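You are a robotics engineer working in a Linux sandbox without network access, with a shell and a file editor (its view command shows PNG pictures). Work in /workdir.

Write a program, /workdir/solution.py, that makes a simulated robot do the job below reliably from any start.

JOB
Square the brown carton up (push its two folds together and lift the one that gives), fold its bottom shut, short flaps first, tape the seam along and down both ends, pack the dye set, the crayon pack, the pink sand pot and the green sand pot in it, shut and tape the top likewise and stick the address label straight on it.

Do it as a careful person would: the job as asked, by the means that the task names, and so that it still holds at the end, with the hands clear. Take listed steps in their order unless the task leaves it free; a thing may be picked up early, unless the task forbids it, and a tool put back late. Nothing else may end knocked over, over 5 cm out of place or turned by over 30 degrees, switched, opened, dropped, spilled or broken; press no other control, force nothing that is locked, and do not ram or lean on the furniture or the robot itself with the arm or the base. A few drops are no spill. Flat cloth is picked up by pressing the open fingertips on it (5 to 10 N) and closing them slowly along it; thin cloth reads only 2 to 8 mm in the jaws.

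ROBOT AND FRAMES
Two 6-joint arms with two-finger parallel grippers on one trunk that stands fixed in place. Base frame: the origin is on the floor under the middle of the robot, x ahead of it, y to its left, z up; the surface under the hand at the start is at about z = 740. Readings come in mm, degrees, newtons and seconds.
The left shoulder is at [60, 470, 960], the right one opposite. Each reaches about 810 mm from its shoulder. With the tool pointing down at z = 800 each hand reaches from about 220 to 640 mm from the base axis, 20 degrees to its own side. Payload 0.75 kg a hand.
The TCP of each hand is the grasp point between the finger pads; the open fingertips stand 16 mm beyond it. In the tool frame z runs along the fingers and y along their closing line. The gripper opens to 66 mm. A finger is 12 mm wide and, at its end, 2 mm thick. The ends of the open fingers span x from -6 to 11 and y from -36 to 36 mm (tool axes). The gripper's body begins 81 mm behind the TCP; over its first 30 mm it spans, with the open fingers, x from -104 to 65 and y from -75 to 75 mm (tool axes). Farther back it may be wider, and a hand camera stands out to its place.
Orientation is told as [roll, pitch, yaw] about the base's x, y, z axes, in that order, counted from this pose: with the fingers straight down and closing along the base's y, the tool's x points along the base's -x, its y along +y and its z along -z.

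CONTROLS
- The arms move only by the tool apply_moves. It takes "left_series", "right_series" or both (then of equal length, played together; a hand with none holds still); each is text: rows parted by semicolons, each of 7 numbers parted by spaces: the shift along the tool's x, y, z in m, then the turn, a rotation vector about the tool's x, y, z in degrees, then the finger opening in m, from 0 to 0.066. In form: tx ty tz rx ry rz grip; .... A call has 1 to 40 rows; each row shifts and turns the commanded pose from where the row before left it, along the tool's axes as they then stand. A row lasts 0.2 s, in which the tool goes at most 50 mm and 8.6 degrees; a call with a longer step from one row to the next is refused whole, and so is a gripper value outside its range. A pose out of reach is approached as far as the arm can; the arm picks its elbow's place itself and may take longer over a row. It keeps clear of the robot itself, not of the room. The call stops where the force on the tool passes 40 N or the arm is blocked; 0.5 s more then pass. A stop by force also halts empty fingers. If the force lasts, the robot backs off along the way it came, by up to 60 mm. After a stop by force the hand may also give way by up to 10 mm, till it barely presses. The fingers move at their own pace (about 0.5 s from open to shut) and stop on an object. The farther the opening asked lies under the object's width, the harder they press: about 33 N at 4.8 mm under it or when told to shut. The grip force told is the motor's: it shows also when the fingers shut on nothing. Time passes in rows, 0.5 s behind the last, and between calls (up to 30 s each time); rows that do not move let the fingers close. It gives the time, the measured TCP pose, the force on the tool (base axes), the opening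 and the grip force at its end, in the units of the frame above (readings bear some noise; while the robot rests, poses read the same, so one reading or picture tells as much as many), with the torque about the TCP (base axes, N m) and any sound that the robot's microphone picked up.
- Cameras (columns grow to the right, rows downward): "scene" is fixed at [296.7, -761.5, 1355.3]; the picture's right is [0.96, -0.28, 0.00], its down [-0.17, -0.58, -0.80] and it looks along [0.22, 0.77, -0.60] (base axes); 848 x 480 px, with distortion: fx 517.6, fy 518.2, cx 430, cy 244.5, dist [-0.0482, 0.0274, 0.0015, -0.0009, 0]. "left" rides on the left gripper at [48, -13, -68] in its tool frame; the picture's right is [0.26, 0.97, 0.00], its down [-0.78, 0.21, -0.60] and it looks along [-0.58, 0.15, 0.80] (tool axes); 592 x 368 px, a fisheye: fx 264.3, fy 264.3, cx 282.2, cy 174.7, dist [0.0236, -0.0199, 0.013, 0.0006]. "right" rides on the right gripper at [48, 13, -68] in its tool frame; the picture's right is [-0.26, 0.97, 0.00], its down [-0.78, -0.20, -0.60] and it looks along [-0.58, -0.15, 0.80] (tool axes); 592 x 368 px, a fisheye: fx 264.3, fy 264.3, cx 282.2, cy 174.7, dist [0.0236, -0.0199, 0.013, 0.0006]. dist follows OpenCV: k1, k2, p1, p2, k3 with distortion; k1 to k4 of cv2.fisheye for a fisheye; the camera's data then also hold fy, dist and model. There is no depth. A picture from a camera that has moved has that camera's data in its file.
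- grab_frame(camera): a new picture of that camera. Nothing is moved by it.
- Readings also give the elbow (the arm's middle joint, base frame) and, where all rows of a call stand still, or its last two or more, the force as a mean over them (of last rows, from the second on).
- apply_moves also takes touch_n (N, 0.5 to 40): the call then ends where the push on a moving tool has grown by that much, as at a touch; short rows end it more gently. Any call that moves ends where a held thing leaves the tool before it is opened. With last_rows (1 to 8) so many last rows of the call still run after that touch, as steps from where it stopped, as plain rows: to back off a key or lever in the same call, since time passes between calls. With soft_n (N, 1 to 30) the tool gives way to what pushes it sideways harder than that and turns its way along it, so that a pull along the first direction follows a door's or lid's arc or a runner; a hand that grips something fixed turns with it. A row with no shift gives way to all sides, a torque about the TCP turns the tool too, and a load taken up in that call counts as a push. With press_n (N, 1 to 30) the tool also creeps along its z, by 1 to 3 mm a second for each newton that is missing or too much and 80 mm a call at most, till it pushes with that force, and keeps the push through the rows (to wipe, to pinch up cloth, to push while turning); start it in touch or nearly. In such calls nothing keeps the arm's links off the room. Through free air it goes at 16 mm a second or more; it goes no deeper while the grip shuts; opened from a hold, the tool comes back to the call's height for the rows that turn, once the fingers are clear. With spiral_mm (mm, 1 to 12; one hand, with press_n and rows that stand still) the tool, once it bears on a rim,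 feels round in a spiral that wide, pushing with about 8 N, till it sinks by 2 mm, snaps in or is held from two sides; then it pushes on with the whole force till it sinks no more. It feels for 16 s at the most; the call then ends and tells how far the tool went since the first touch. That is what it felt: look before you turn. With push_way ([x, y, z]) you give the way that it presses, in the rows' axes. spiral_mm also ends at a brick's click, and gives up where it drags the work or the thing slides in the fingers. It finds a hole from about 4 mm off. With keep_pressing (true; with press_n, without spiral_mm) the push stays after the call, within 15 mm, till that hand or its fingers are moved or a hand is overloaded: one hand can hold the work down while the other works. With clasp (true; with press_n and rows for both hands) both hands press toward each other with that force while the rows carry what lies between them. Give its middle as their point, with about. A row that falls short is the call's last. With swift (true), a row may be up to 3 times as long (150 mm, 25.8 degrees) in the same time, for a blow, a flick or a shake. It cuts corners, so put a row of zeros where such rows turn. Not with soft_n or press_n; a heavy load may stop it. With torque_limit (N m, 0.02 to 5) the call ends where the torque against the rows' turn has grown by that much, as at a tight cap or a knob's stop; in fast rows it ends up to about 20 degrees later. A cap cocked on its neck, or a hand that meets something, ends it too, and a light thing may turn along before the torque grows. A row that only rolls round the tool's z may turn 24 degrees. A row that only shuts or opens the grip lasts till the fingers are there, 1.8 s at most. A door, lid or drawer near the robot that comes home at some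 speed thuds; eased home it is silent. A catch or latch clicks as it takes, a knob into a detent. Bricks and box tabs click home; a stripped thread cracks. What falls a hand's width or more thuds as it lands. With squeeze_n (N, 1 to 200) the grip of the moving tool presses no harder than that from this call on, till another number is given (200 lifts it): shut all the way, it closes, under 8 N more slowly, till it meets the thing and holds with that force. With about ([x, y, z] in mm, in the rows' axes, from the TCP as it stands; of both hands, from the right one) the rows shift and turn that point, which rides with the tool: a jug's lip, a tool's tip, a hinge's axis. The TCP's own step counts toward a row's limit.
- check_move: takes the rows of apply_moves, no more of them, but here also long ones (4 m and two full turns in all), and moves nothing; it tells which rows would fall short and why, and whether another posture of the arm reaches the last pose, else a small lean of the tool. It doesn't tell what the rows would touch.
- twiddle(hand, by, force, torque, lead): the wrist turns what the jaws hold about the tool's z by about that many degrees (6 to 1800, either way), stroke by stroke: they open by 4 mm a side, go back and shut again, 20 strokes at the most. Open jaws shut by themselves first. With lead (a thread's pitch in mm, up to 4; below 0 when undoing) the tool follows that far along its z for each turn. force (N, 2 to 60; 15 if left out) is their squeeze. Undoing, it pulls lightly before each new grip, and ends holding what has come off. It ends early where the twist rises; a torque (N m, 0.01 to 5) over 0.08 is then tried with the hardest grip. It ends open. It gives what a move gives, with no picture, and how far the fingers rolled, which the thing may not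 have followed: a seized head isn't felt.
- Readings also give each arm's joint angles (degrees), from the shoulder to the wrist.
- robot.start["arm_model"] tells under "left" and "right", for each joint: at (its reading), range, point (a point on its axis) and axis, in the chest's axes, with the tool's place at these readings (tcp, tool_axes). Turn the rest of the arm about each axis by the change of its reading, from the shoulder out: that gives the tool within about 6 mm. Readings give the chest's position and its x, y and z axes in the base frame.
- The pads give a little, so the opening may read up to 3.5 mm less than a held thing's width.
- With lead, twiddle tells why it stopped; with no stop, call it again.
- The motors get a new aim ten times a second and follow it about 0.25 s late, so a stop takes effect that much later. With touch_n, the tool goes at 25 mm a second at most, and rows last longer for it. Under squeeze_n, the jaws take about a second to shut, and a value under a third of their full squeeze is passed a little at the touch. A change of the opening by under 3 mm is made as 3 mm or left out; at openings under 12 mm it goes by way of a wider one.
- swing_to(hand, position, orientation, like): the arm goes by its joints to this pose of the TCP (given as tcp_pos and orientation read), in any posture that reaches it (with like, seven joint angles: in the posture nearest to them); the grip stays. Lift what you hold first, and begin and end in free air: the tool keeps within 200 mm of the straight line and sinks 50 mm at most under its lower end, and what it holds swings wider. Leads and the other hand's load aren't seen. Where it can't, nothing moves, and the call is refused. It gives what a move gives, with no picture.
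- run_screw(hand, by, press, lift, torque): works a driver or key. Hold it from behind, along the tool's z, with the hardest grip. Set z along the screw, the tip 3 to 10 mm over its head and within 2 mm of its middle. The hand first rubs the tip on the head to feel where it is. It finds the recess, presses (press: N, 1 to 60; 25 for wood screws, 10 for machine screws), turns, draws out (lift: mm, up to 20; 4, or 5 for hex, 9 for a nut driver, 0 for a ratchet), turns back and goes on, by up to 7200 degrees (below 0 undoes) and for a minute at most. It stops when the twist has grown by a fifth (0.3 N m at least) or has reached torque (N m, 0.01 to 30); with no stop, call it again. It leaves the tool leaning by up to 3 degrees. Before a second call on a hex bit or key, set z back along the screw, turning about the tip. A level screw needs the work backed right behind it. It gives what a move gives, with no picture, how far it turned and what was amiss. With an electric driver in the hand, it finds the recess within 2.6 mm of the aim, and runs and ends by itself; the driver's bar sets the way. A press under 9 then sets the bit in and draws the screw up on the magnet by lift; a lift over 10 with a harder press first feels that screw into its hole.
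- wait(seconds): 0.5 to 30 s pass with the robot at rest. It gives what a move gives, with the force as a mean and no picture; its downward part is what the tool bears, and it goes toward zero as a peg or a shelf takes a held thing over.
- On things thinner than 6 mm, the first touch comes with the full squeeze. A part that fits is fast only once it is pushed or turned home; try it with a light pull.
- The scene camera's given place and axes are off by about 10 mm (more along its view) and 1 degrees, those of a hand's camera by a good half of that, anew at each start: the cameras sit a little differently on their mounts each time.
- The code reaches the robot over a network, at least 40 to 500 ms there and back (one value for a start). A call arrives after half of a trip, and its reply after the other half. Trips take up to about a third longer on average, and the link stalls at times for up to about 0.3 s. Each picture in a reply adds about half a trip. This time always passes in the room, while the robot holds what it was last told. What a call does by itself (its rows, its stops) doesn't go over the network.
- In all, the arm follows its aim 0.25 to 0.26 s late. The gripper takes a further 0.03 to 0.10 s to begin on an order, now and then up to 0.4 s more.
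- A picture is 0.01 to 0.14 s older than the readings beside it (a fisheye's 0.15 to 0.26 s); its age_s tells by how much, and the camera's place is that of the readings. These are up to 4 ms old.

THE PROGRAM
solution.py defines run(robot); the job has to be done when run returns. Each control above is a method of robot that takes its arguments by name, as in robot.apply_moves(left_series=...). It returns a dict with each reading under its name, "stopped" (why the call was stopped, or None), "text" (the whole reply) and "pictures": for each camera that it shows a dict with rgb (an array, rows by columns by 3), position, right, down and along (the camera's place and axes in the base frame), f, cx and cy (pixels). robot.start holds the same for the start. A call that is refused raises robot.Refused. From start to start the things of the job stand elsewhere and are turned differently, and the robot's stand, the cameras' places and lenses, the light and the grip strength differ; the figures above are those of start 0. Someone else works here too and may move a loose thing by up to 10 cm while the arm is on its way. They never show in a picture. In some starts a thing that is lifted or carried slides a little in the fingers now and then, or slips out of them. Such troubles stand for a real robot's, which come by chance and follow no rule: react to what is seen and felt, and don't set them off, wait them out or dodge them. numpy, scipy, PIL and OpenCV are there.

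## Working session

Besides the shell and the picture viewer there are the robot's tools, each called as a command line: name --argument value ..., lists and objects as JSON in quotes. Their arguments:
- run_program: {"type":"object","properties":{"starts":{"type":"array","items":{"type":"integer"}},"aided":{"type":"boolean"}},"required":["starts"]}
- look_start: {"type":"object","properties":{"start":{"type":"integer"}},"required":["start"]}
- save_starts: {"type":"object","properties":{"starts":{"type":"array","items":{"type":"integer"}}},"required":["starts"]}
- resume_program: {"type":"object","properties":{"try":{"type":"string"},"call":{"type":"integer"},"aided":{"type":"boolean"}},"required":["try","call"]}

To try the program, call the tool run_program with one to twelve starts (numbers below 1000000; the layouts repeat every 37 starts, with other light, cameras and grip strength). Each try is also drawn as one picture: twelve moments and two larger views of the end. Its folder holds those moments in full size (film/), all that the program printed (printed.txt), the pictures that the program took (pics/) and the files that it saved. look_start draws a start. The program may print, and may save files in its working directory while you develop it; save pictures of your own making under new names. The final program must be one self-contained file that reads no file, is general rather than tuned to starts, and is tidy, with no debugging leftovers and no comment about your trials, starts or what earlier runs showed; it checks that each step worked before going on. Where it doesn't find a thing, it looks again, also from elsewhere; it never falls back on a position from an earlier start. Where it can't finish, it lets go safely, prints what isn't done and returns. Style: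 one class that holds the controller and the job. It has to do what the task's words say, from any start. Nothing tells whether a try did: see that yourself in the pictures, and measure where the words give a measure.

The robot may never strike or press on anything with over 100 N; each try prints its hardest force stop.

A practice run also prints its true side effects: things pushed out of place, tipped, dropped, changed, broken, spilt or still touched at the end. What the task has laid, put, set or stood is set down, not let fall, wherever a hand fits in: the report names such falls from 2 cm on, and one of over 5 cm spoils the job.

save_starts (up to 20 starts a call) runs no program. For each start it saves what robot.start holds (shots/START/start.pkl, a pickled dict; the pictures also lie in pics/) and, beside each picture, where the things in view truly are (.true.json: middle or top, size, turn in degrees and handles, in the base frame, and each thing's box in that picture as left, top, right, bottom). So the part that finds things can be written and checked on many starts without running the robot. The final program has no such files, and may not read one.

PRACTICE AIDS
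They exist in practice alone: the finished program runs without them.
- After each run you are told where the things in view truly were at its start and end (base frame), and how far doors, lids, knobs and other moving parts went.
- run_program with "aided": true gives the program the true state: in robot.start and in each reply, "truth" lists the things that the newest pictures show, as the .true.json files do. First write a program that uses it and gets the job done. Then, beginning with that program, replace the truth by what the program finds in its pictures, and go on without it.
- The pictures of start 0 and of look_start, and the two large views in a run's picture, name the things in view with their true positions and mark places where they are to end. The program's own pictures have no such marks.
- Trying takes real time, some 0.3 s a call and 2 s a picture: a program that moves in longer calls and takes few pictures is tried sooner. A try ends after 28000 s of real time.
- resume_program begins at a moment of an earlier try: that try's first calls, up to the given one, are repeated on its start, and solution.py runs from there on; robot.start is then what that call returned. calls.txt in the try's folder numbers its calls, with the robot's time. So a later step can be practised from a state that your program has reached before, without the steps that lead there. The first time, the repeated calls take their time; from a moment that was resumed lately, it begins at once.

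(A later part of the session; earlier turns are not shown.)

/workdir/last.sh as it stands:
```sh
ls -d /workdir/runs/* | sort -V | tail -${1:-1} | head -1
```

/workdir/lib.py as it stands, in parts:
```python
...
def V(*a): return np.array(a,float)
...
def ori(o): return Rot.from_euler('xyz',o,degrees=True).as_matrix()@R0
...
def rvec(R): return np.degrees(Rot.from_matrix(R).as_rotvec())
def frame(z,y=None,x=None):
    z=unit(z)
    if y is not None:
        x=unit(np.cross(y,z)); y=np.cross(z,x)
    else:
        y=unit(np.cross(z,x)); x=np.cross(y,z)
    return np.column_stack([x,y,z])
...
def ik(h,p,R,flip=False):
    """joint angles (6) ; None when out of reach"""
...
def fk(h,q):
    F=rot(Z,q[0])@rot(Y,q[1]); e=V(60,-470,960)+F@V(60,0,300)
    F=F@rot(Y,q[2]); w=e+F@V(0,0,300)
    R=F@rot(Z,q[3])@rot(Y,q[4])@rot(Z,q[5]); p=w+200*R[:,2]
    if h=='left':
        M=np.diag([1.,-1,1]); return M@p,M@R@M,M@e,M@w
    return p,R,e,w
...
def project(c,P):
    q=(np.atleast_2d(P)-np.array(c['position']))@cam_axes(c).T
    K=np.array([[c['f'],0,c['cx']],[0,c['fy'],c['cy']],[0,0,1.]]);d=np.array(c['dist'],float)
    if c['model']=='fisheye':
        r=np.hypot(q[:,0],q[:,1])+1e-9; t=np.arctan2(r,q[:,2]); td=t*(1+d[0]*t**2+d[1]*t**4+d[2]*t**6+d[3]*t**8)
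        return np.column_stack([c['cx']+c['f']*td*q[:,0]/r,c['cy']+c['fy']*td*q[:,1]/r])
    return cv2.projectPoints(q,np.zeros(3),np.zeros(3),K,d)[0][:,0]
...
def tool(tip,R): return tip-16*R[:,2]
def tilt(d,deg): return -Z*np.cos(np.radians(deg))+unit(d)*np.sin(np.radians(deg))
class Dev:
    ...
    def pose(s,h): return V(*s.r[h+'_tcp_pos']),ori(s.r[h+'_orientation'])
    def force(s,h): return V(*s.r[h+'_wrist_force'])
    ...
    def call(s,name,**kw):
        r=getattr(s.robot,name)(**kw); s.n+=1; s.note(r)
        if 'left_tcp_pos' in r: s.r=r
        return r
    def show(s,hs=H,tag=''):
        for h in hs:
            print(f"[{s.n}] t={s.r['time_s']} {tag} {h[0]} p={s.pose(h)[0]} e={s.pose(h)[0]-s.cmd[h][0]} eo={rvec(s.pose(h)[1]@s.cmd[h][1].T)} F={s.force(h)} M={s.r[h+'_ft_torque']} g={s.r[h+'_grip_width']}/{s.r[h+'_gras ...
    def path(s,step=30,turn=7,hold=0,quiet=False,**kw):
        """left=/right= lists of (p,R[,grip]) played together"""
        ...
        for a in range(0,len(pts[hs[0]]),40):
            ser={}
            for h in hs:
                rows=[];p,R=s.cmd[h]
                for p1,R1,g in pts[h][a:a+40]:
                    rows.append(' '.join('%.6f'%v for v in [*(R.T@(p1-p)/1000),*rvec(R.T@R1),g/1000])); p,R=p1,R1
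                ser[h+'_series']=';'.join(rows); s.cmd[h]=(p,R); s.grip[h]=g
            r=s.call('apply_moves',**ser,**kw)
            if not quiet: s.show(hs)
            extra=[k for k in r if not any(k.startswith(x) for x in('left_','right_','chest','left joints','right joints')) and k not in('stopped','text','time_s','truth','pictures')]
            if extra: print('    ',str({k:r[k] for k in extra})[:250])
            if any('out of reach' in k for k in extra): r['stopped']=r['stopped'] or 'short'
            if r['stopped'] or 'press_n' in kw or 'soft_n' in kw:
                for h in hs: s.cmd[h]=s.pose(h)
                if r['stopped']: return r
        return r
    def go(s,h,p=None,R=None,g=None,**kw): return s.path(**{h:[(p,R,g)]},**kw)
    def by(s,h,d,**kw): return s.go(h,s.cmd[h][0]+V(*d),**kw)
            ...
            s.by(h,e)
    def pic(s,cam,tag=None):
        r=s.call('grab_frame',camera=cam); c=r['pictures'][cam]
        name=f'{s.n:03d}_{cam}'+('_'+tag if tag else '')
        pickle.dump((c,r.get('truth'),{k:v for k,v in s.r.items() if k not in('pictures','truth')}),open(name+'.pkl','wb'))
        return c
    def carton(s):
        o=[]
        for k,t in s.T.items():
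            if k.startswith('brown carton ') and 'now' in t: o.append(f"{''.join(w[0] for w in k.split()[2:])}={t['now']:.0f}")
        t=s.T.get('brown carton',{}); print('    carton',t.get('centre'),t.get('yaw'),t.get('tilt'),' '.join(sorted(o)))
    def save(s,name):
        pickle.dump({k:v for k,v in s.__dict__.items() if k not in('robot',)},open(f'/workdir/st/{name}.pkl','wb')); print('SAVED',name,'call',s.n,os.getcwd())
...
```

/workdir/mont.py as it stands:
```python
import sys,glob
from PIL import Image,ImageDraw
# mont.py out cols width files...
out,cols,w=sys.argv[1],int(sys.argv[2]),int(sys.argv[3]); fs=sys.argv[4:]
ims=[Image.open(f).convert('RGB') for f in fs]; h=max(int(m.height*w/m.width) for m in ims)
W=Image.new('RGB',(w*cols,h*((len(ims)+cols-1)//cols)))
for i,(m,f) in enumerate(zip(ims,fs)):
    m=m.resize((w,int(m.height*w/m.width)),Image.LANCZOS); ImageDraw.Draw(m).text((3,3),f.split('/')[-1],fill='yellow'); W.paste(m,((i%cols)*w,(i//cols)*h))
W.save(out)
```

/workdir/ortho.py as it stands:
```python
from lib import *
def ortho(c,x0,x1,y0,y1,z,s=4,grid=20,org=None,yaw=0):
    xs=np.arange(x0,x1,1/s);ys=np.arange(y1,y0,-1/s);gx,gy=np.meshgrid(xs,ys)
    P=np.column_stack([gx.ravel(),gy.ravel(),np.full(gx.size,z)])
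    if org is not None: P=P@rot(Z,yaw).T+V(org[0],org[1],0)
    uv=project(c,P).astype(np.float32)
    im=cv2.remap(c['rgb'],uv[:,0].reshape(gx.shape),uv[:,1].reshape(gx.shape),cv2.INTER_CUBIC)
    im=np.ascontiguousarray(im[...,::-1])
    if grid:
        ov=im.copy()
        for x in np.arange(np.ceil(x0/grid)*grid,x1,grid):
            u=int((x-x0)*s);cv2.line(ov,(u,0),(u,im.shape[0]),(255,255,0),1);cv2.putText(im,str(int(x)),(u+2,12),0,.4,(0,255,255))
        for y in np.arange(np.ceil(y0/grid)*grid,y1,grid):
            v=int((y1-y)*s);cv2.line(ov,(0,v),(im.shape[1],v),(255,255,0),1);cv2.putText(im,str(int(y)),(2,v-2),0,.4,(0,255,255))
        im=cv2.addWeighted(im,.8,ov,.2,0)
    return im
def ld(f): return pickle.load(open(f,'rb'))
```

View /workdir/v/a.png

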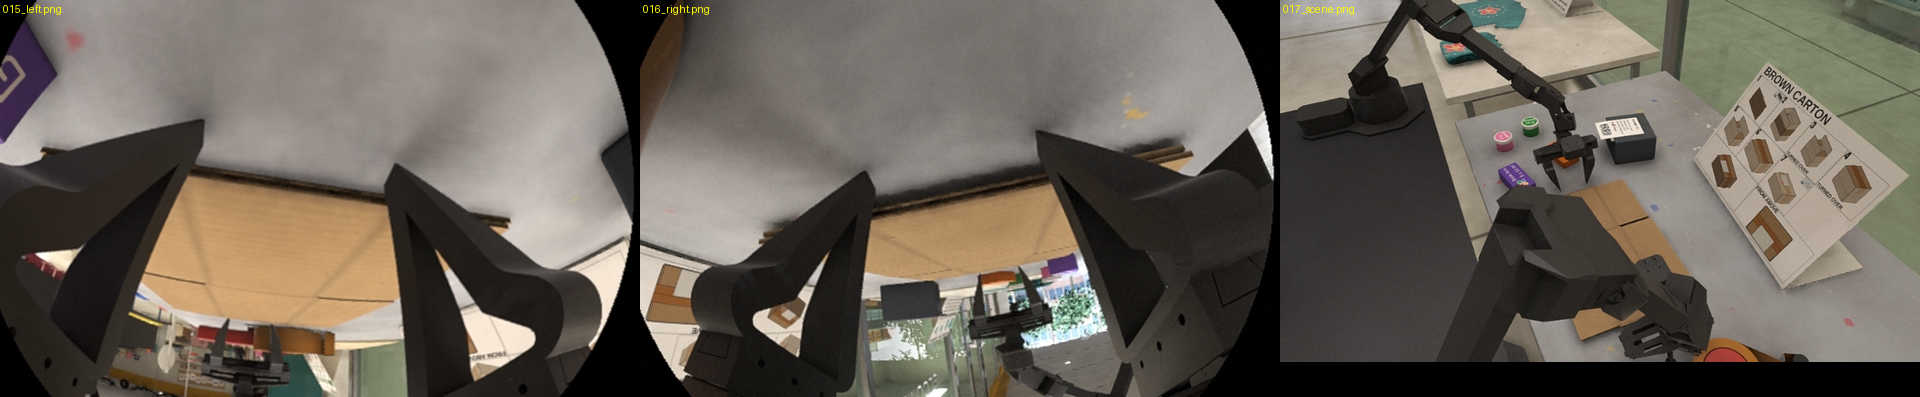

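```bash
cd /workdir; grep -o '^\[[0-9]*\] t=[0-9.]*  [lr]\| g=.*' runs/006_start9/log.txt | paste - - | sed -n '10,22p'; python3 - <<'E'
s=open('/workdir/lib.py').read()
s=s.replace("('stopped','text','time_s','truth','pictures')]","('stopped','text','time_s','truth','pictures','stops so far') and not k.startswith('stopped in')]")
s=s.replace(""" M={s.r[h+'_ft_torque']} g=""",""" g=""").replace("t={s.r['time_s']} {tag}","{tag}")
s=s.replace("    def pic(s,","""    def touch(s,h,d,n=5,step=4,**kw):
        r=s.by(h,d,step=step,touch_n=n,**kw); return s.pose(h)[0] if r['stopped'] else None
    def pic(s,""")
open('/workdir/lib.py','w').write(s)
E
cat > solution.py <<'E'
import sys; sys.path.insert(0,'/workdir')
from lib import *
def run(robot):
    s=Dev(robot)
    t=s.T['brown carton'];C=V(*t['centre']);C[2]=740;yw=np.radians(t['yaw']);a=V(np.cos(yw),np.sin(yw),0);b=np.cross(Z,a)
    RL=frame(tilt(a,30),x=a)
    RR=frame(tilt(-a,35),x=-a)
    RL=frame(tilt(a,25),x=-a)
    RR=frame(tilt(-a,35),x=a)
    pl=C-135*a;pr=C+285*a
    s.path(left=[(tool(pl+Z*150,RL),RL),(tool(pl+Z*25,RL),RL)],right=[(tool(pr+Z*150,RR),RR),(tool(pr+Z*25,RR),RR)],hold=1)
    zt={h:s.touch(h,-40*Z)[2] for h in H}
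    s.by('left',14*a);s.by('right',-8*a)
    s.pic('right');s.pic('left');s.carton()
    s.save('t1')
    for k in range(5):
        s.by('right',-4*a);s.show(['left']);s.carton()
    s.pic('right');s.carton()
    p0=s.cmd['right'][0]
    for th in (5,10,15,20,30,40,50,60,70,80,90):
        r=np.radians(th)
        s.go('right',p0+150*(np.cos(r)-1)*a+150*np.sin(r)*Z);s.show(['left']);s.carton()
        if th in(10,30,60,90): s.pic('right');s.pic('scene');s.carton()
    s.save('t2')
    s.by('right',60*a);s.carton();s.call('wait',seconds=2);s.carton();s.pic('scene');s.carton()
E
```

```text
[8] t=9.8  r	 g=65.9/0.1  
[9] t=10.8  l	 g=65.9/0.1  
[9] t=10.8  r	 g=65.9/0.1  
[10] t=11.7  l	 g=65.9/0.1  
[10] t=11.7  r	 g=65.9/0.0  
[11] t=13.0  l	 g=65.9/0.1 stopped in row 1 (right hand): the force on the tool passed  
[11] t=13.0  r	 g=65.6/0.1 stopped in row 1 (right hand): the force on the tool passed  
[12] t=14.1  l	 g=65.9/0.1  
[12] t=14.1  r	 g=65.9/0.2  
[16] t=16.4  l	 g=65.9/0.1  
[16] t=16.4  r	 g=65.9/0.0  
[17] t=17.4  l	 g=65.9/0.0  
[18] t=20.2  l	 g=65.9/0.0 stopped in row 10 (left hand): the force on the tool changed 
```

run_program --starts '[9]' --aided true

```text
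start 9: the program ran to its end; ended at 37 s after 35 calls; force stops 0; side effects: party carton left is still touched; picture: runs/007_start9/film.png
truly, at the start (base frame, mm): brown carton middle [437.0, -64.0, 742.0], turned -93.0 degrees; dye set middle [321.0, 134.0, 756.0], turned 102.0 degrees; brown carton inside top [395.0, -62.0, 818.0], turned -93.0 degrees; crayon pack middle [460.0, 193.0, 751.0], turned 107.0 degrees; sand pot middle [335.0, 304.0, 759.0], turned -78.0 degrees; sand pot middle [422.0, 339.0, 759.0], turned -13.0 degrees; address label middle [611.0, 151.0, 815.0], turned -103.0 degrees; brown carton left bottom flap middle [356.0, -25.0, 748.0], turned to 0.0 degrees (shut 90.0, open 0.0); brown carton front bottom flap middle [351.0, -60.0, 742.0], turned to 0.0 degrees (shut 90.0, open 0.0); brown carton left wall middle [439.0, -29.0, 748.0], turned to 2.0 degrees (shut 90.0, open 0.0); brown carton back bottom flap middle [343.0, -209.0, 751.0], turned to 0.0 degrees (shut 90.0, open 0.0); brown carton left top flap middle [521.0, -33.0, 748.0], turned to 0.0 degrees (shut 90.0, open 0.0); brown carton back wall middle [429.0, -214.0, 751.0], turned to 178.0 degrees (shut 90.0, open 0.0); brown carton front top flap middle [523.0, -69.0, 742.0], turned to 0.0 degrees (shut 90.0, open 0.0); brown carton right bottom flap middle [345.0, -245.0, 744.0], turned to -0.0 degrees (shut 90.0, open 0.0); brown carton right wall middle [427.0, -249.0, 744.0], turned to 2.0 degrees (shut 90.0, open 0.0)
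truly, at the end (base frame, mm): brown carton middle [467.0, -32.0, 742.0], turned -90.0 degrees; dye set middle [321.0, 134.0, 756.0], turned 102.0 degrees; brown carton inside top [425.0, -32.0, 819.0], turned -90.0 degrees; crayon pack middle [460.0, 193.0, 751.0], turned 107.0 degrees; sand pot middle [335.0, 304.0, 759.0], turned -78.0 degrees; sand pot middle [422.0, 339.0, 759.0], turned -13.0 degrees; address label middle [611.0, 151.0, 815.0], turned -103.0 degrees; brown carton left wall middle [467.0, 4.0, 748.0], turned to 2.0 degrees (shut 90.0, open 0.0); brown carton left bottom flap middle [385.0, 3.0, 748.0], turned to 0.1 degrees (shut 90.0, open 0.0); brown carton left top flap middle [549.0, 4.0, 748.0], turned to 0.2 degrees (shut 90.0, open 0.0); brown carton front bottom flap middle [381.0, -32.0, 742.0], turned to 0.3 degrees (shut 90.0, open 0.0); brown carton front top flap middle [553.0, -31.0, 742.0], turned to 0.0 degrees (shut 90.0, open 0.0); brown carton right wall middle [468.0, -217.0, 744.0], turned to 2.0 degrees (shut 90.0, open 0.0); brown carton back wall middle [468.0, -181.0, 751.0], turned to 178.0 degrees (shut 90.0, open 0.0); brown carton right bottom flap middle [385.0, -217.0, 744.0], turned to -0.0 degrees (shut 90.0, open 0.0); label feeder middle [637.0, 145.0, 777.0], turned -103.0 degrees
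truly, parts that move: brown carton left bottom flap turns from 90 (shut) to 0 (open) degrees: 0 at the start, 0 to 0.1 on the way, 0.1 at the end; brown carton front bottom flap turns from 90 (shut) to 0 (open) degrees: 0 at the start, 0 to 0.3 on the way, 0.3 at the end; brown carton left wall turns from 90 (shut) to 0 (open) degrees: 2 at the start, 2 to 2.1 on the way, 2 at the end; brown carton back bottom flap turns from 90 (shut) to 0 (open) degrees: 0 at the start, 0 to 0 on the way, 0 at the end; brown carton left top flap turns from 90 (shut) to 0 (open) degrees: 0 at the start, 0 to 0.2 on the way, 0.2 at the end; brown carton back wall turns from 90 (shut) to 0 (open) degrees: 178 at the start, 177.9 to 178 on the way, 178 at the end; brown carton front top flap turns from 90 (shut) to 0 (open) degrees: 0 at the start, 0 to 0 on the way, 0 at the end; brown carton right bottom flap turns from 90 (shut) to 0 (open) degrees: -0 at the start, -0 to -0 on the way, -0 at the end
```

```bash
cd /workdir; d=$(sh last.sh); cat $d/log.txt | sed 's/ eo=.*F=/ F=/' ; python3 mont.py v/a.png 4 480 $(ls $d/pics/*.png | tail -12)
```

```text
[1]  l p=[446.5  75.  782.7] e=[ 2.1 -2.6  3.2] F=[ 0.  -0.2  2. ] g=65.9/0.1  
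[1]  r p=[ 423.7 -352.9  782.3] e=[2.1 4.9 4.2] F=[0.1 0.6 2.2] g=65.9/0.1  
[2]  l p=[446.   74.8 762.8] e=[ 1.6 -2.8 23.3] F=[-0.9  1.9  4.5] g=65.9/0.1 stopped in row 8 (left hand): the force on the tool changed  
[3]  r p=[ 422.2 -352.8  762.1] e=[ 0.6  5.  24. ] F=[-3.  -0.1  4.2] g=65.3/0.1 stopped in row 8 (right hand): the force on the tool changed 
[4]  l p=[445.3  61.3 767.3] e=[0.  0.5 4.5] F=[-5.1  4.1  2. ] g=65.9/0.1  
[5]  r p=[ 423.1 -352.3  762.4] e=[ 0.5 -7.5  0.3] F=[-5.4 -6.2  9.6] g=64.5/0.0  
    carton [437.0, -64.0, 742.0] -93.0 0 bbf=0 bw=178 fbf=0 ftf=0 lbf=0 ltf=0 lw=2 rbf=-0 rtf=-0 rw=2
SAVED t1 call 7 /workdir/runs/007_start9
[8]  r p=[ 423.6 -352.   762.4] e=[  0.8 -11.2   0.3] F=[-7.2 -8.  12.4] g=64.0/0.2  
[8]  l p=[445.7  61.  767. ] e=[0.4 0.2 4.2] F=[-4.7  4.   2.2] g=65.9/0.0  
    carton [437.0, -64.0, 742.0] -93.0 0 bbf=0 bw=178 fbf=0 ftf=0 lbf=0 ltf=0 lw=2 rbf=-0 rtf=-0 rw=2
[9]  r p=[ 423.9 -344.9  762.6] e=[ 0.9 -8.1  0.5] F=[-2.5 -0.9  2.6] g=65.9/0.0  
[9]  l p=[445.8  61.  767. ] e=[0.5 0.2 4.2] F=[-4.   2.8  2.1] g=65.9/0.1  
    carton [437.0, -64.0, 742.0] -93.0 0 bbf=0 bw=178 fbf=0 ftf=0 lbf=0 ltf=0 lw=2 rbf=-0 rtf=-0 rw=2
[10]  r p=[ 422.7 -334.6  763.4] e=[-0.5 -1.8  1.3] F=[-2.6 -0.7  2.1] g=65.9/0.0  
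[10]  l p=[445.8  60.9 767. ] e=[0.5 0.1 4.2] F=[-4.1  3.3  1.6] g=65.9/0.1  
    carton [436.0, -62.0, 742.0] -92.0 0 bbf=0 bw=178 fbf=0 ftf=0 lbf=0 ltf=0 lw=2 rbf=-0 rtf=-0 rw=2
[11]  r p=[ 423.3 -330.8  763.6] e=[-0.2 -2.   1.5] F=[-2.6 -1.   3.1] g=65.9/0.1  
[11]  l p=[445.8  60.8 766.9] e=[ 0.5 -0.   4.1] F=[-4.6  3.7  1.9] g=65.9/0.0  
    carton [436.0, -59.0, 742.0] -92.0 0 bbf=0 bw=178 fbf=0 ftf=0 lbf=0 ltf=0 lw=2 rbf=-0 rtf=-0 rw=2
[12]  r p=[ 424.3 -330.5  762.9] e=[ 0.6 -5.7  0.8] F=[-2.9 -1.8  2.6] g=65.9/0.0  
[12]  l p=[445.9  60.8 766.6] e=[ 0.6 -0.   3.8] F=[-4.6  4.6  2.6] g=65.9/0.1  
    carton [436.0, -58.0, 742.0] -92.0 0 bbf=0 bw=178 fbf=0 ftf=0 lbf=0 ltf=0 lw=2 rbf=-0 rtf=-0 rw=2
    carton [436.0, -58.0, 742.0] -92.0 0 bbf=0 bw=178 fbf=0 ftf=0 lbf=0 ltf=0 lw=2 rbf=-0 rtf=-0 rw=2
[14]  r p=[ 423.5 -330.   767. ] e=[-0.2 -5.7 -8.2] F=[ 1.3 -2.5 -4.9] g=65.9/0.0  
[14]  l p=[446.2  61.1 766.6] e=[0.9 0.3 3.8] F=[-4.2  3.4  2.8] g=65.9/0.1  
    carton [436.0, -58.0, 743.0] -93.0 1 bbf=0 bw=178 fbf=0 ftf=0 lbf=0 ltf=0 lw=2 rbf=-0 rtf=-0 rw=2
[15]  r p=[ 425.  -329.3  780.4] e=[ 1.2 -6.7 -7.7] F=[ 1.1 -2.7 -5.3] g=65.9/0.0  
[15]  l p=[446.3  61.3 766.5] e=[1.  0.5 3.7] F=[-3.6  4.4  4.2] g=65.9/0.0  
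    carton [436.0, -58.0, 747.0] -93.0 3 bbf=0 bw=178 fbf=0 ftf=0 lbf=0 ltf=0 lw=2 rbf=-0 rtf=-0 rw=2
    carton [436.0, -58.0, 747.0] -93.0 3 bbf=0 bw=178 fbf=0 ftf=0 lbf=0 ltf=0 lw=2 rbf=-0 rtf=-0 rw=2
[18]  r p=[ 425.2 -328.2  792.1] e=[ 1.3 -8.5 -8.8] F=[-0.6 -2.5 -4.2] g=65.9/0.1  
[18]  l p=[446.9  62.  766.7] e=[1.6 1.2 3.9] F=[-3.5  4.4  4.1] g=65.9/0.2  
    carton [437.0, -58.0, 750.0] -93.0 4 bbf=0 bw=178 fbf=0 ftf=0 lbf=0 ltf=0 lw=2 rbf=-0 rtf=-0 rw=2
[19]  r p=[ 425.6 -326.6  804.2] e=[  1.5 -10.8  -9.2] F=[ 0.2 -4.2 -4.8] g=65.9/0.1  
[19]  l p=[447.2  62.4 766.7] e=[1.9 1.6 3.9] F=[-2.6  4.8  4.9] g=65.9/0.0  
    carton [437.0, -57.0, 754.0] -93.0 6 bbf=0 bw=178 fbf=0 ftf=0 lbf=0 ltf=0 lw=2 rbf=-0 rtf=-0 rw=2
[20]  r p=[ 428.1 -320.8  826.7] e=[  3.4 -16.  -10.4] F=[-1.  -8.  -3.8] g=65.9/0.1  
[20]  l p=[449.1  64.7 766.8] e=[3.8 3.9 4. ] F=[-3.7  5.5  6.5] g=65.9/0.0  
    carton [438.0, -54.0, 760.0] -93.0 10 bbf=0 bw=178 fbf=0 ftf=0 lbf=0 ltf=0 lw=2 rbf=-0 rtf=-0 rw=2
    carton [438.0, -54.0, 760.0] -93.0 10 bbf=0 bw=178 fbf=0 ftf=0 lbf=0 ltf=0 lw=2 rbf=-0 rtf=-0 rw=2
[23]  r p=[ 432.5 -312.2  848.6] e=[  7.  -22.4  -9.9] F=[ -1.2 -11.2  -2.1] g=65.9/0.0  
[23]  l p=[452.9  69.1 766.7] e=[7.6 8.3 3.9] F=[-2.8  8.   8.1] g=65.9/0.1  
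    carton [443.0, -49.0, 767.0] -93.0 13 bbf=0 bw=178 fbf=0 ftf=0 lbf=0 ltf=0 lw=2 rbf=-0 rtf=-0 rw=2
[24]  r p=[ 439.1 -303.5  868. ] e=[ 12.6 -32.2  -9. ] F=[  0.5 -15.4   0.4] g=65.9/0.1  
[24]  l p=[456.7  73.4 766.6] e=[11.4 12.6  3.8] F=[-2.1  9.8  8.9] g=65.9/0.1  
    carton [447.0, -43.0, 772.0] -92.0 16 bbf=0 bw=178 fbf=0 ftf=0 lbf=0 ltf=0 lw=2 rbf=-0 rtf=-0 rw=2
[25]  r p=[ 447.2 -293.4  881.3] e=[ 19.6 -43.5 -10.7] F=[ -1.6 -21.    2.6] g=65.9/0.0  
[25]  l p=[462.7  80.3 766.6] e=[17.4 19.5  3.8] F=[-1.8 11.4 11. ] g=65.9/0.1  
    carton [454.0, -36.0, 776.0] -92.0 18 bbf=0 bw=178 fbf=0 ftf=0 lbf=0 ltf=0 lw=2 rbf=-0 rtf=-0 rw=2
    carton [454.0, -35.0, 776.0] -92.0 18 bbf=0 bw=178 fbf=0 ftf=0 lbf=0 ltf=0 lw=2 rbf=-0 rtf=-0 rw=2
[28]  r p=[ 458.7 -283.9  894.9] e=[ 29.9 -57.6  -8.2] F=[ -1.8 -25.    6.2] g=65.6/0.0  
[28]  l p=[467.8  86.6 766.5] e=[22.5 25.8  3.7] F=[-1.1 15.6 13.3] g=65.9/0.0  
    carton [462.0, -28.0, 780.0] -91.0 21 bbf=0 bw=178 fbf=0 ftf=0 lbf=0 ltf=0 lw=2 rbf=-0 rtf=-0 rw=2
[29]  r p=[ 467.2 -277.   901.5] e=[ 37.  -75.9  -8.3] F=[-3.7 -8.2  2.7] g=65.9/0.1  
[29]  l p=[472.9  91.5 766.8] e=[27.6 30.7  4. ] F=[2.6 0.7 2.9] g=65.9/0.0  
    carton [468.0, -22.0, 782.0] -90.0 22 bbf=0 bw=178 fbf=0 ftf=-0 lbf=0 ltf=0 lw=2 rbf=-0 rtf=-0 rw=2
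[30]  r p=[ 480.3 -270.3  904. ] e=[ 48.8 -95.3  -8.1] F=[ -4.6 -15.6   5.9] g=65.6/0.1  
[30]  l p=[478.3  98.6 766.9] e=[33.  37.8  4.1] F=[2.1 4.9 6.8] g=65.9/0.1  
    carton [476.0, -14.0, 783.0] -89.0 22 bbf=0 bw=178 fbf=-0 ftf=-0 lbf=0 ltf=0 lw=2 rbf=-0 rtf=-0 rw=2
    carton [476.0, -14.0, 783.0] -89.0 22 bbf=0 bw=178 fbf=-0 ftf=-0 lbf=0 ltf=0 lw=2 rbf=-0 rtf=-0 rw=2
SAVED t2 call 32 /workdir/runs/007_start9
[33]  r p=[ 459.2 -293.6  899.8] e=[ 30.8 -58.6 -12.3] F=[ 6.3  0.2 -2.6] g=65.9/0.0  
    carton [467.0, -32.0, 742.0] -90.0 0 bbf=0 bw=178 fbf=0 ftf=0 lbf=0 ltf=0 lw=2 rbf=-0 rtf=-0 rw=2
    carton [467.0, -32.0, 742.0] -90.0 0 bbf=0 bw=178 fbf=0 ftf=0 lbf=0 ltf=0 lw=2 rbf=-0 rtf=-0 rw=2
    carton [467.0, -32.0, 742.0] -90.0 0 bbf=0 bw=178 fbf=0 ftf=0 lbf=0 ltf=0 lw=2 rbf=-0 rtf=-0 rw=2
```

View /workdir/v/a.png

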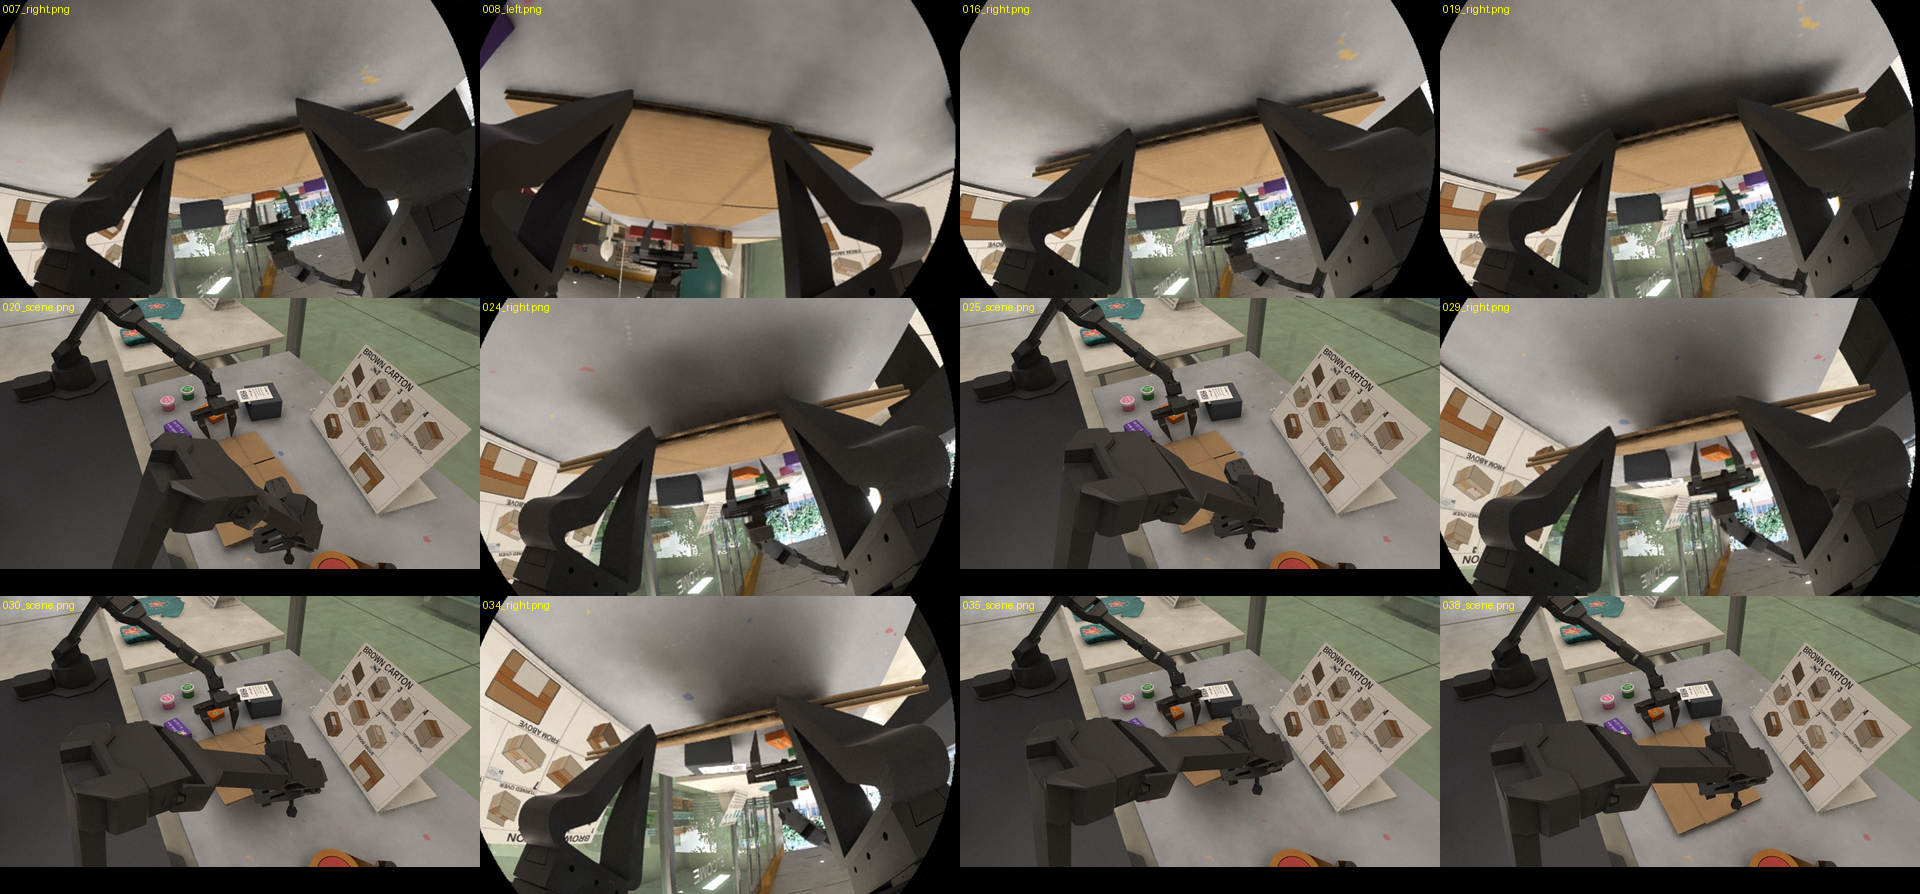

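```bash
cd /workdir
cat > solution.py <<'E'
import sys; sys.path.insert(0,'/workdir')
from lib import *
def run(robot):
    s=Dev(robot)
    RR=frame(tilt(Y,75),x=-Z)
    s.path(left=[(V(330,90,900),ori([0,0,0]))],right=[(V(340,-90,1000),RR)],hold=1)
    s.pic('right')
    s.go('left',R=ori([0,0,-90]));s.pic('right')
    s.go('left',R=ori([0,0,-179]));s.pic('right')
    s.go('left',R=ori([0,0,-90]),g=0);s.pic('right')
    s.go('right',V(340,-50,970));s.pic('right')
    s.go('left',R=ori([0,0,0]));s.pic('right')
E
```

```text
(no output)
```

run_program --starts '[9]'

```text
start 9: the program ran to its end; ended at 22 s after 12 calls; force stops 0; side effects: none; picture: runs/008_start9/film.png
truly, at the start (base frame, mm): brown carton middle [437.0, -64.0, 742.0], turned -93.0 degrees; dye set middle [321.0, 134.0, 756.0], turned 102.0 degrees; brown carton inside top [395.0, -62.0, 818.0], turned -93.0 degrees; crayon pack middle [460.0, 193.0, 751.0], turned 107.0 degrees; sand pot middle [335.0, 304.0, 759.0], turned -78.0 degrees; sand pot middle [422.0, 339.0, 759.0], turned -13.0 degrees; address label middle [611.0, 151.0, 815.0], turned -103.0 degrees; brown carton left bottom flap middle [356.0, -25.0, 748.0], turned to 0.0 degrees (shut 90.0, open 0.0); brown carton front bottom flap middle [351.0, -60.0, 742.0], turned to 0.0 degrees (shut 90.0, open 0.0); brown carton left wall middle [439.0, -29.0, 748.0], turned to 2.0 degrees (shut 90.0, open 0.0); brown carton back bottom flap middle [343.0, -209.0, 751.0], turned to 0.0 degrees (shut 90.0, open 0.0); brown carton left top flap middle [521.0, -33.0, 748.0], turned to 0.0 degrees (shut 90.0, open 0.0); brown carton back wall middle [429.0, -214.0, 751.0], turned to 178.0 degrees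 (shut 90.0, open 0.0); brown carton front top flap middle [523.0, -69.0, 742.0], turned to 0.0 degrees (shut 90.0, open 0.0); brown carton right bottom flap middle [345.0, -245.0, 744.0], turned to -0.0 degrees (shut 90.0, open 0.0); brown carton right wall middle [427.0, -249.0, 744.0], turned to 2.0 degrees (shut 90.0, open 0.0)
truly, at the end (base frame, mm): brown carton middle [437.0, -64.0, 742.0], turned -93.0 degrees; dye set middle [321.0, 134.0, 756.0], turned 102.0 degrees; brown carton inside top [395.0, -62.0, 818.0], turned -93.0 degrees; crayon pack middle [460.0, 193.0, 751.0], turned 107.0 degrees; sand pot middle [335.0, 304.0, 759.0], turned -78.0 degrees; sand pot middle [422.0, 339.0, 759.0], turned -13.0 degrees; address label middle [611.0, 151.0, 815.0], turned -103.0 degrees; brown carton left bottom flap middle [356.0, -25.0, 748.0], turned to 0.0 degrees (shut 90.0, open 0.0); brown carton front bottom flap middle [351.0, -60.0, 742.0], turned to 0.0 degrees (shut 90.0, open 0.0); brown carton left wall middle [439.0, -29.0, 748.0], turned to 2.0 degrees (shut 90.0, open 0.0); brown carton left top flap middle [521.0, -33.0, 748.0], turned to 0.0 degrees (shut 90.0, open 0.0); brown carton back bottom flap middle [343.0, -209.0, 751.0], turned to 0.0 degrees (shut 90.0, open 0.0); brown carton back wall middle [429.0, -214.0, 751.0], turned to 178.0 degrees (shut 90.0, open 0.0); brown carton front top flap middle [523.0, -69.0, 742.0], turned to 0.0 degrees (shut 90.0, open 0.0); brown carton right bottom flap middle [345.0, -245.0, 744.0], turned to -0.0 degrees (shut 90.0, open 0.0); brown carton right wall middle [427.0, -249.0, 744.0], turned to 2.0 degrees (shut 90.0, open 0.0)
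truly, parts that move: brown carton left bottom flap turns from 90 (shut) to 0 (open) degrees: 0 at the start, 0 to 0 on the way, 0 at the end; brown carton front bottom flap turns from 90 (shut) to 0 (open) degrees: 0 at the start, 0 to 0 on the way, 0 at the end; brown carton left wall turns from 90 (shut) to 0 (open) degrees: 2 at the start, 2 to 2 on the way, 2 at the end; brown carton back bottom flap turns from 90 (shut) to 0 (open) degrees: 0 at the start, 0 to 0 on the way, 0 at the end; brown carton left top flap turns from 90 (shut) to 0 (open) degrees: 0 at the start, 0 to 0 on the way, 0 at the end; brown carton back wall turns from 90 (shut) to 0 (open) degrees: 178 at the start, 178 to 178 on the way, 178 at the end; brown carton front top flap turns from 90 (shut) to 0 (open) degrees: 0 at the start, 0 to 0 on the way, 0 at the end; brown carton right bottom flap turns from 90 (shut) to 0 (open) degrees: -0 at the start, -0 to -0 on the way, -0 at the end
```

```bash
cd /workdir; d=$(sh last.sh); cat $d/log.txt | sed 's/ eo=.*F=/ F=/' ; cat >> ortho.py <<'E'
def plane(c,O,ex,ey,x0,x1,y0,y1,s=3,grid=20,gain=1.):
    xs=np.arange(x0,x1,1/s);ys=np.arange(y1,y0,-1/s);gx,gy=np.meshgrid(xs,ys)
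    P=O+gx.reshape(-1,1)*ex+gy.reshape(-1,1)*ey
    uv=project(c,P).astype(np.float32)
    im=cv2.remap(c['rgb'],uv[:,0].reshape(gx.shape),uv[:,1].reshape(gx.shape),cv2.INTER_CUBIC)
    im=np.ascontiguousarray((255*(im[...,::-1]/255.)**(1/gain)).astype(np.uint8))
    if grid:
        ov=im.copy()
        for x in np.arange(np.ceil(x0/grid)*grid,x1,grid):
            u=int((x-x0)*s);cv2.line(ov,(u,0),(u,im.shape[0]),(255,255,0),1);cv2.putText(im,str(int(x)),(u+2,12),0,.35,(0,255,255))
        for y in np.arange(np.ceil(y0/grid)*grid,y1,grid):
            v=int((y1-y)*s);cv2.line(ov,(0,v),(im.shape[1],v),(255,255,0),1);cv2.putText(im,str(int(y)),(2,v-2),0,.35,(0,255,255))
        im=cv2.addWeighted(im,.8,ov,.2,0)
    return im
def last(k=1):
    import glob; return sorted(glob.glob('/workdir/runs/*'),key=lambda d:int(d.split('/')[-1].split('_')[0]))[-k]
E
python3 - <<'E'
from ortho import *
import glob
ims=[]
for f in sorted(glob.glob(last()+'/*.pkl')):
    c,_,r=ld(f);p=V(*r['left_tcp_pos'])
    ims.append(plane(c,p,X,Z,-130,130,-40,200,2.4,gain=1.8))
cv2.imwrite('v/a.png',np.vstack([np.hstack(ims[:3]),np.hstack(ims[3:])]))
E
```

```text
[1]  l p=[329.5  91.2 901.2] e=[-0.5  1.2  1.2] F=[-3.4  4.5  0.1] g=65.9/0.1  
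[1]  r p=[ 339.3  -90.7 1005. ] e=[-0.7 -0.7  5. ] F=[-1.2  1.2  1.8] g=65.9/0.1  
[3]  l p=[330.7  89.8 899.9] e=[ 0.7 -0.2 -0.1] F=[ 0.7 -0.8  1.1] g=65.9/0.0  
[5]  l p=[330.7  89.9 899.8] e=[ 0.7 -0.1 -0.2] F=[-0.3 -0.7  0.2] g=65.9/0.1  
[7]  l p=[331.2  90.3 899.8] e=[ 1.2  0.3 -0.2] F=[-1.3  0.8  0.5] g=0.0/17.6  
[9]  r p=[335.6 -53.1 972.8] e=[-4.4 -3.1  2.8] F=[-3.  -2.6  1. ] g=65.9/0.1  
[11]  l p=[331.1  90.4 899.7] e=[ 1.1  0.4 -0.3] F=[-0.9  1.5 -0.7] g=0.0/18.5  
```

View /workdir/v/a.png

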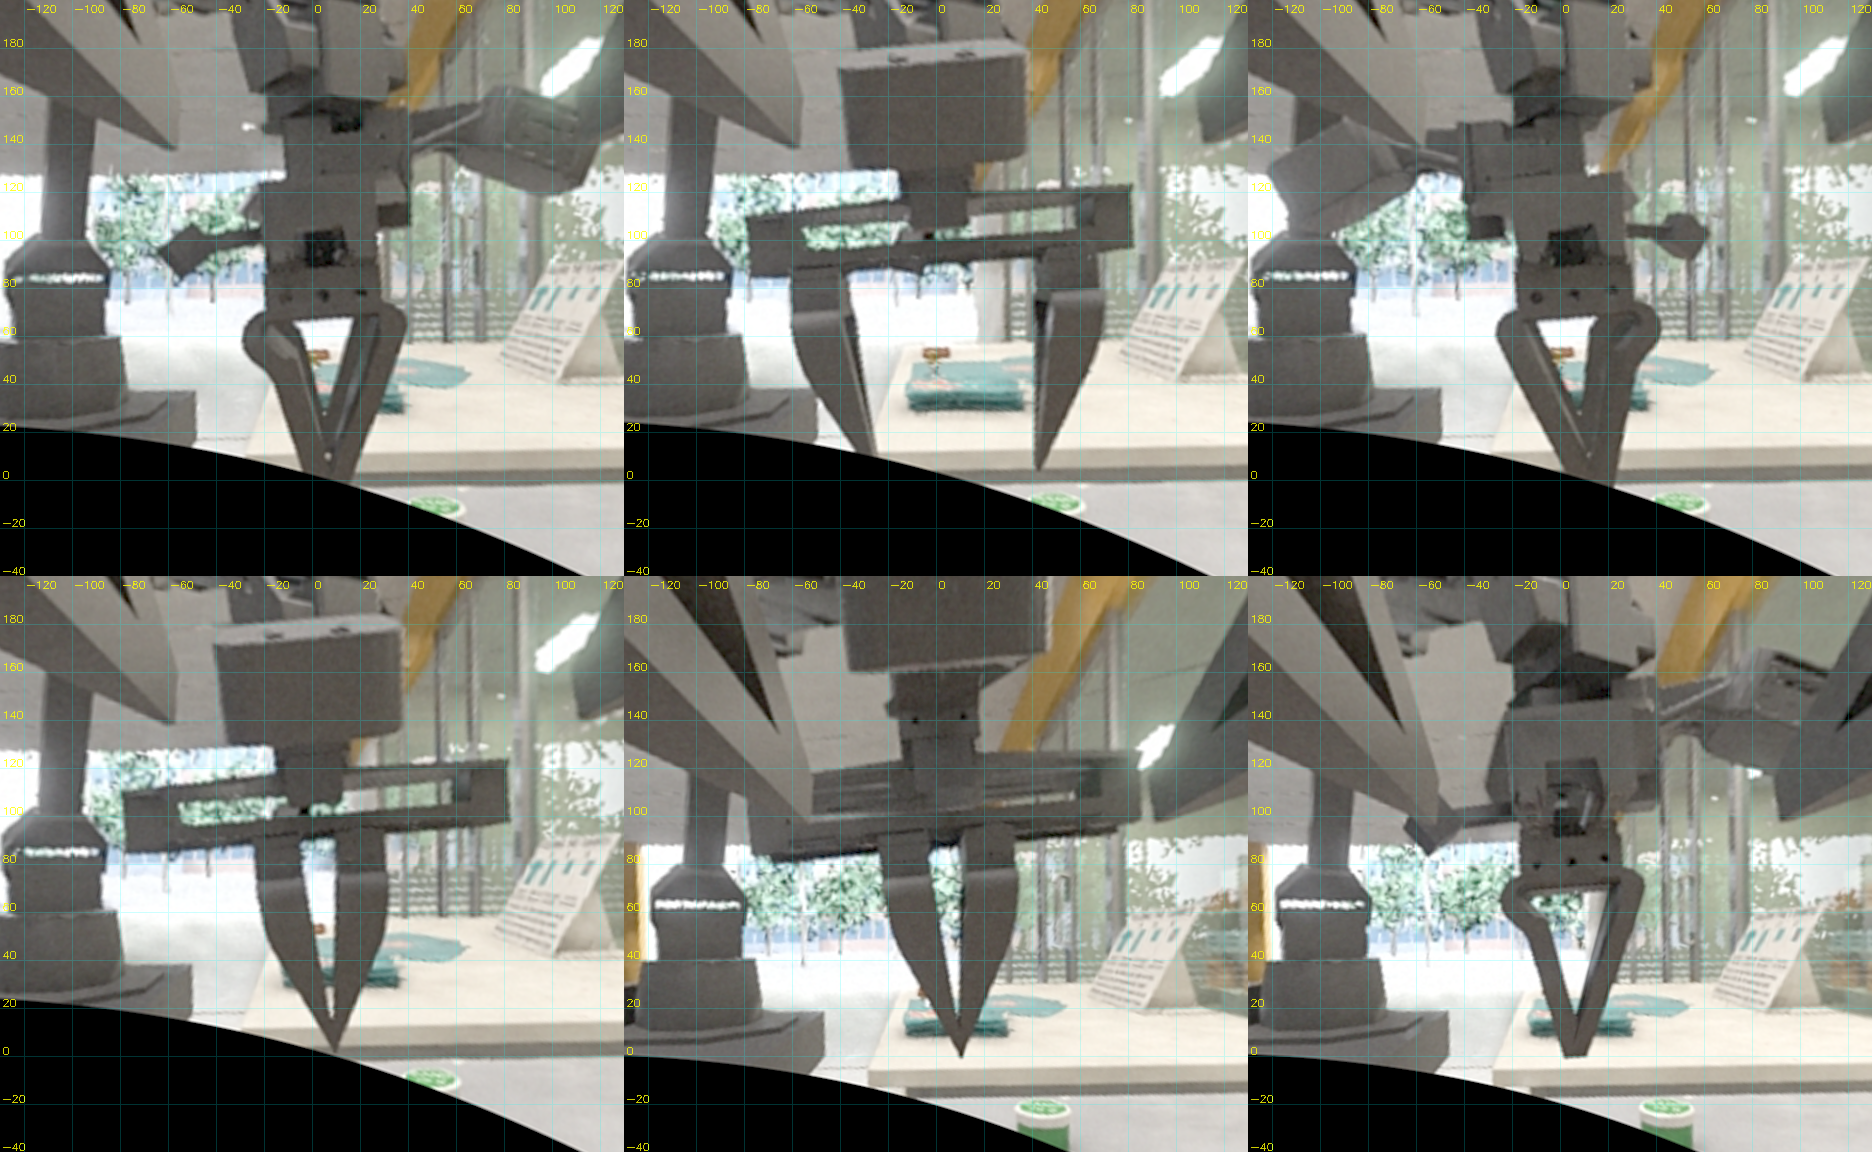

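```bash
cd /workdir
python3 - <<'E'
s=open('/workdir/lib.py').read()
s=s.replace("            if not quiet: s.show(hs)\n","            if not quiet: s.show(hs)\n            for h in hs: s.log.append((h,s.cmd[h],s.q(h),s.force(h),V(*s.r[h+'_ft_torque']),bool(r['stopped']) or bool(kw)))\n            pickle.dump(s.log,open('data.pk','wb'))\n")
s=s.replace("CAM={","""def jac(h,q):
    p,R=fk(h,q)[:2];J=np.zeros((6,6))
    for i in range(6):
        d=q.copy();d[i]+=.01;p1,R1=fk(h,d)[:2];J[:3,i]=(p1-p)/1000/np.radians(.01);J[3:,i]=rvec(R1@R.T)/.01
    return J
KQ=V(60,265,227,78,37,10.4)
def loaded(h,p,R,F,at=None):
    q=ik(h,p,R);M=np.zeros(3) if at is None else np.cross((at-p)/1000,F)
    return fk(h,q+np.degrees(jac(h,q).T@np.r_[F,M]/KQ))[:2]
CAM={""")
open('/workdir/lib.py','w').write(s)
E
cat > solution.py <<'E'
import sys; sys.path.insert(0,'/workdir')
from lib import *
def run(robot):
    s=Dev(robot)
    for bl,br in ((25,45),(17,17),(35,50),(10,10)):
        t=s.T['brown carton'];C=V(*t['centre']);C[2]=740;yw=np.radians(t['yaw']);a=V(np.cos(yw),np.sin(yw),0);b=np.cross(Z,a)
        print('TRY',bl,br)
        R={'left':frame(tilt(a,bl),x=-a),'right':frame(tilt(-a,br),x=a)}
        p={'left':C-130*a,'right':C+280*a};d={'left':a,'right':-a}
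        s.path(**{h:[(tool(p[h]+Z*80,R[h]),R[h]),(tool(p[h]+Z*25,R[h]),R[h])] for h in H},hold=1,quiet=True)
        z={h:s.touch(h,-40*Z,quiet=True)[2] for h in H}
        for h in H:
            p[h]=tool(p[h]+d[h]*12,R[h]);p[h][2]=z[h]
        for F,up in ((3,0),(8,0),(15,0),(22,0),(22,12),(28,15),(34,18)):
            s.path(left=[loaded('left',p['left'],R['left'],F*a-Z*3)],right=[loaded('right',p['right']+up*Z,R['right'],-F*a-Z*(up==0))],step=10,hold=1);s.carton()
            if s.r['stopped']: print(s.r['text'][-400:]); break
            if s.T['brown carton left wall']['now']>6: s.pic('right');s.pic('scene'); return
        s.pic('right');s.pic('left')
        s.path(left=[(p['left']-3*a,R['left']),(p['left']-20*a+40*Z,)],right=[(p['right']+3*a,R['right']),(p['right']+20*a+40*Z,)],quiet=True);s.carton()
E
```

```text
(no output)
```

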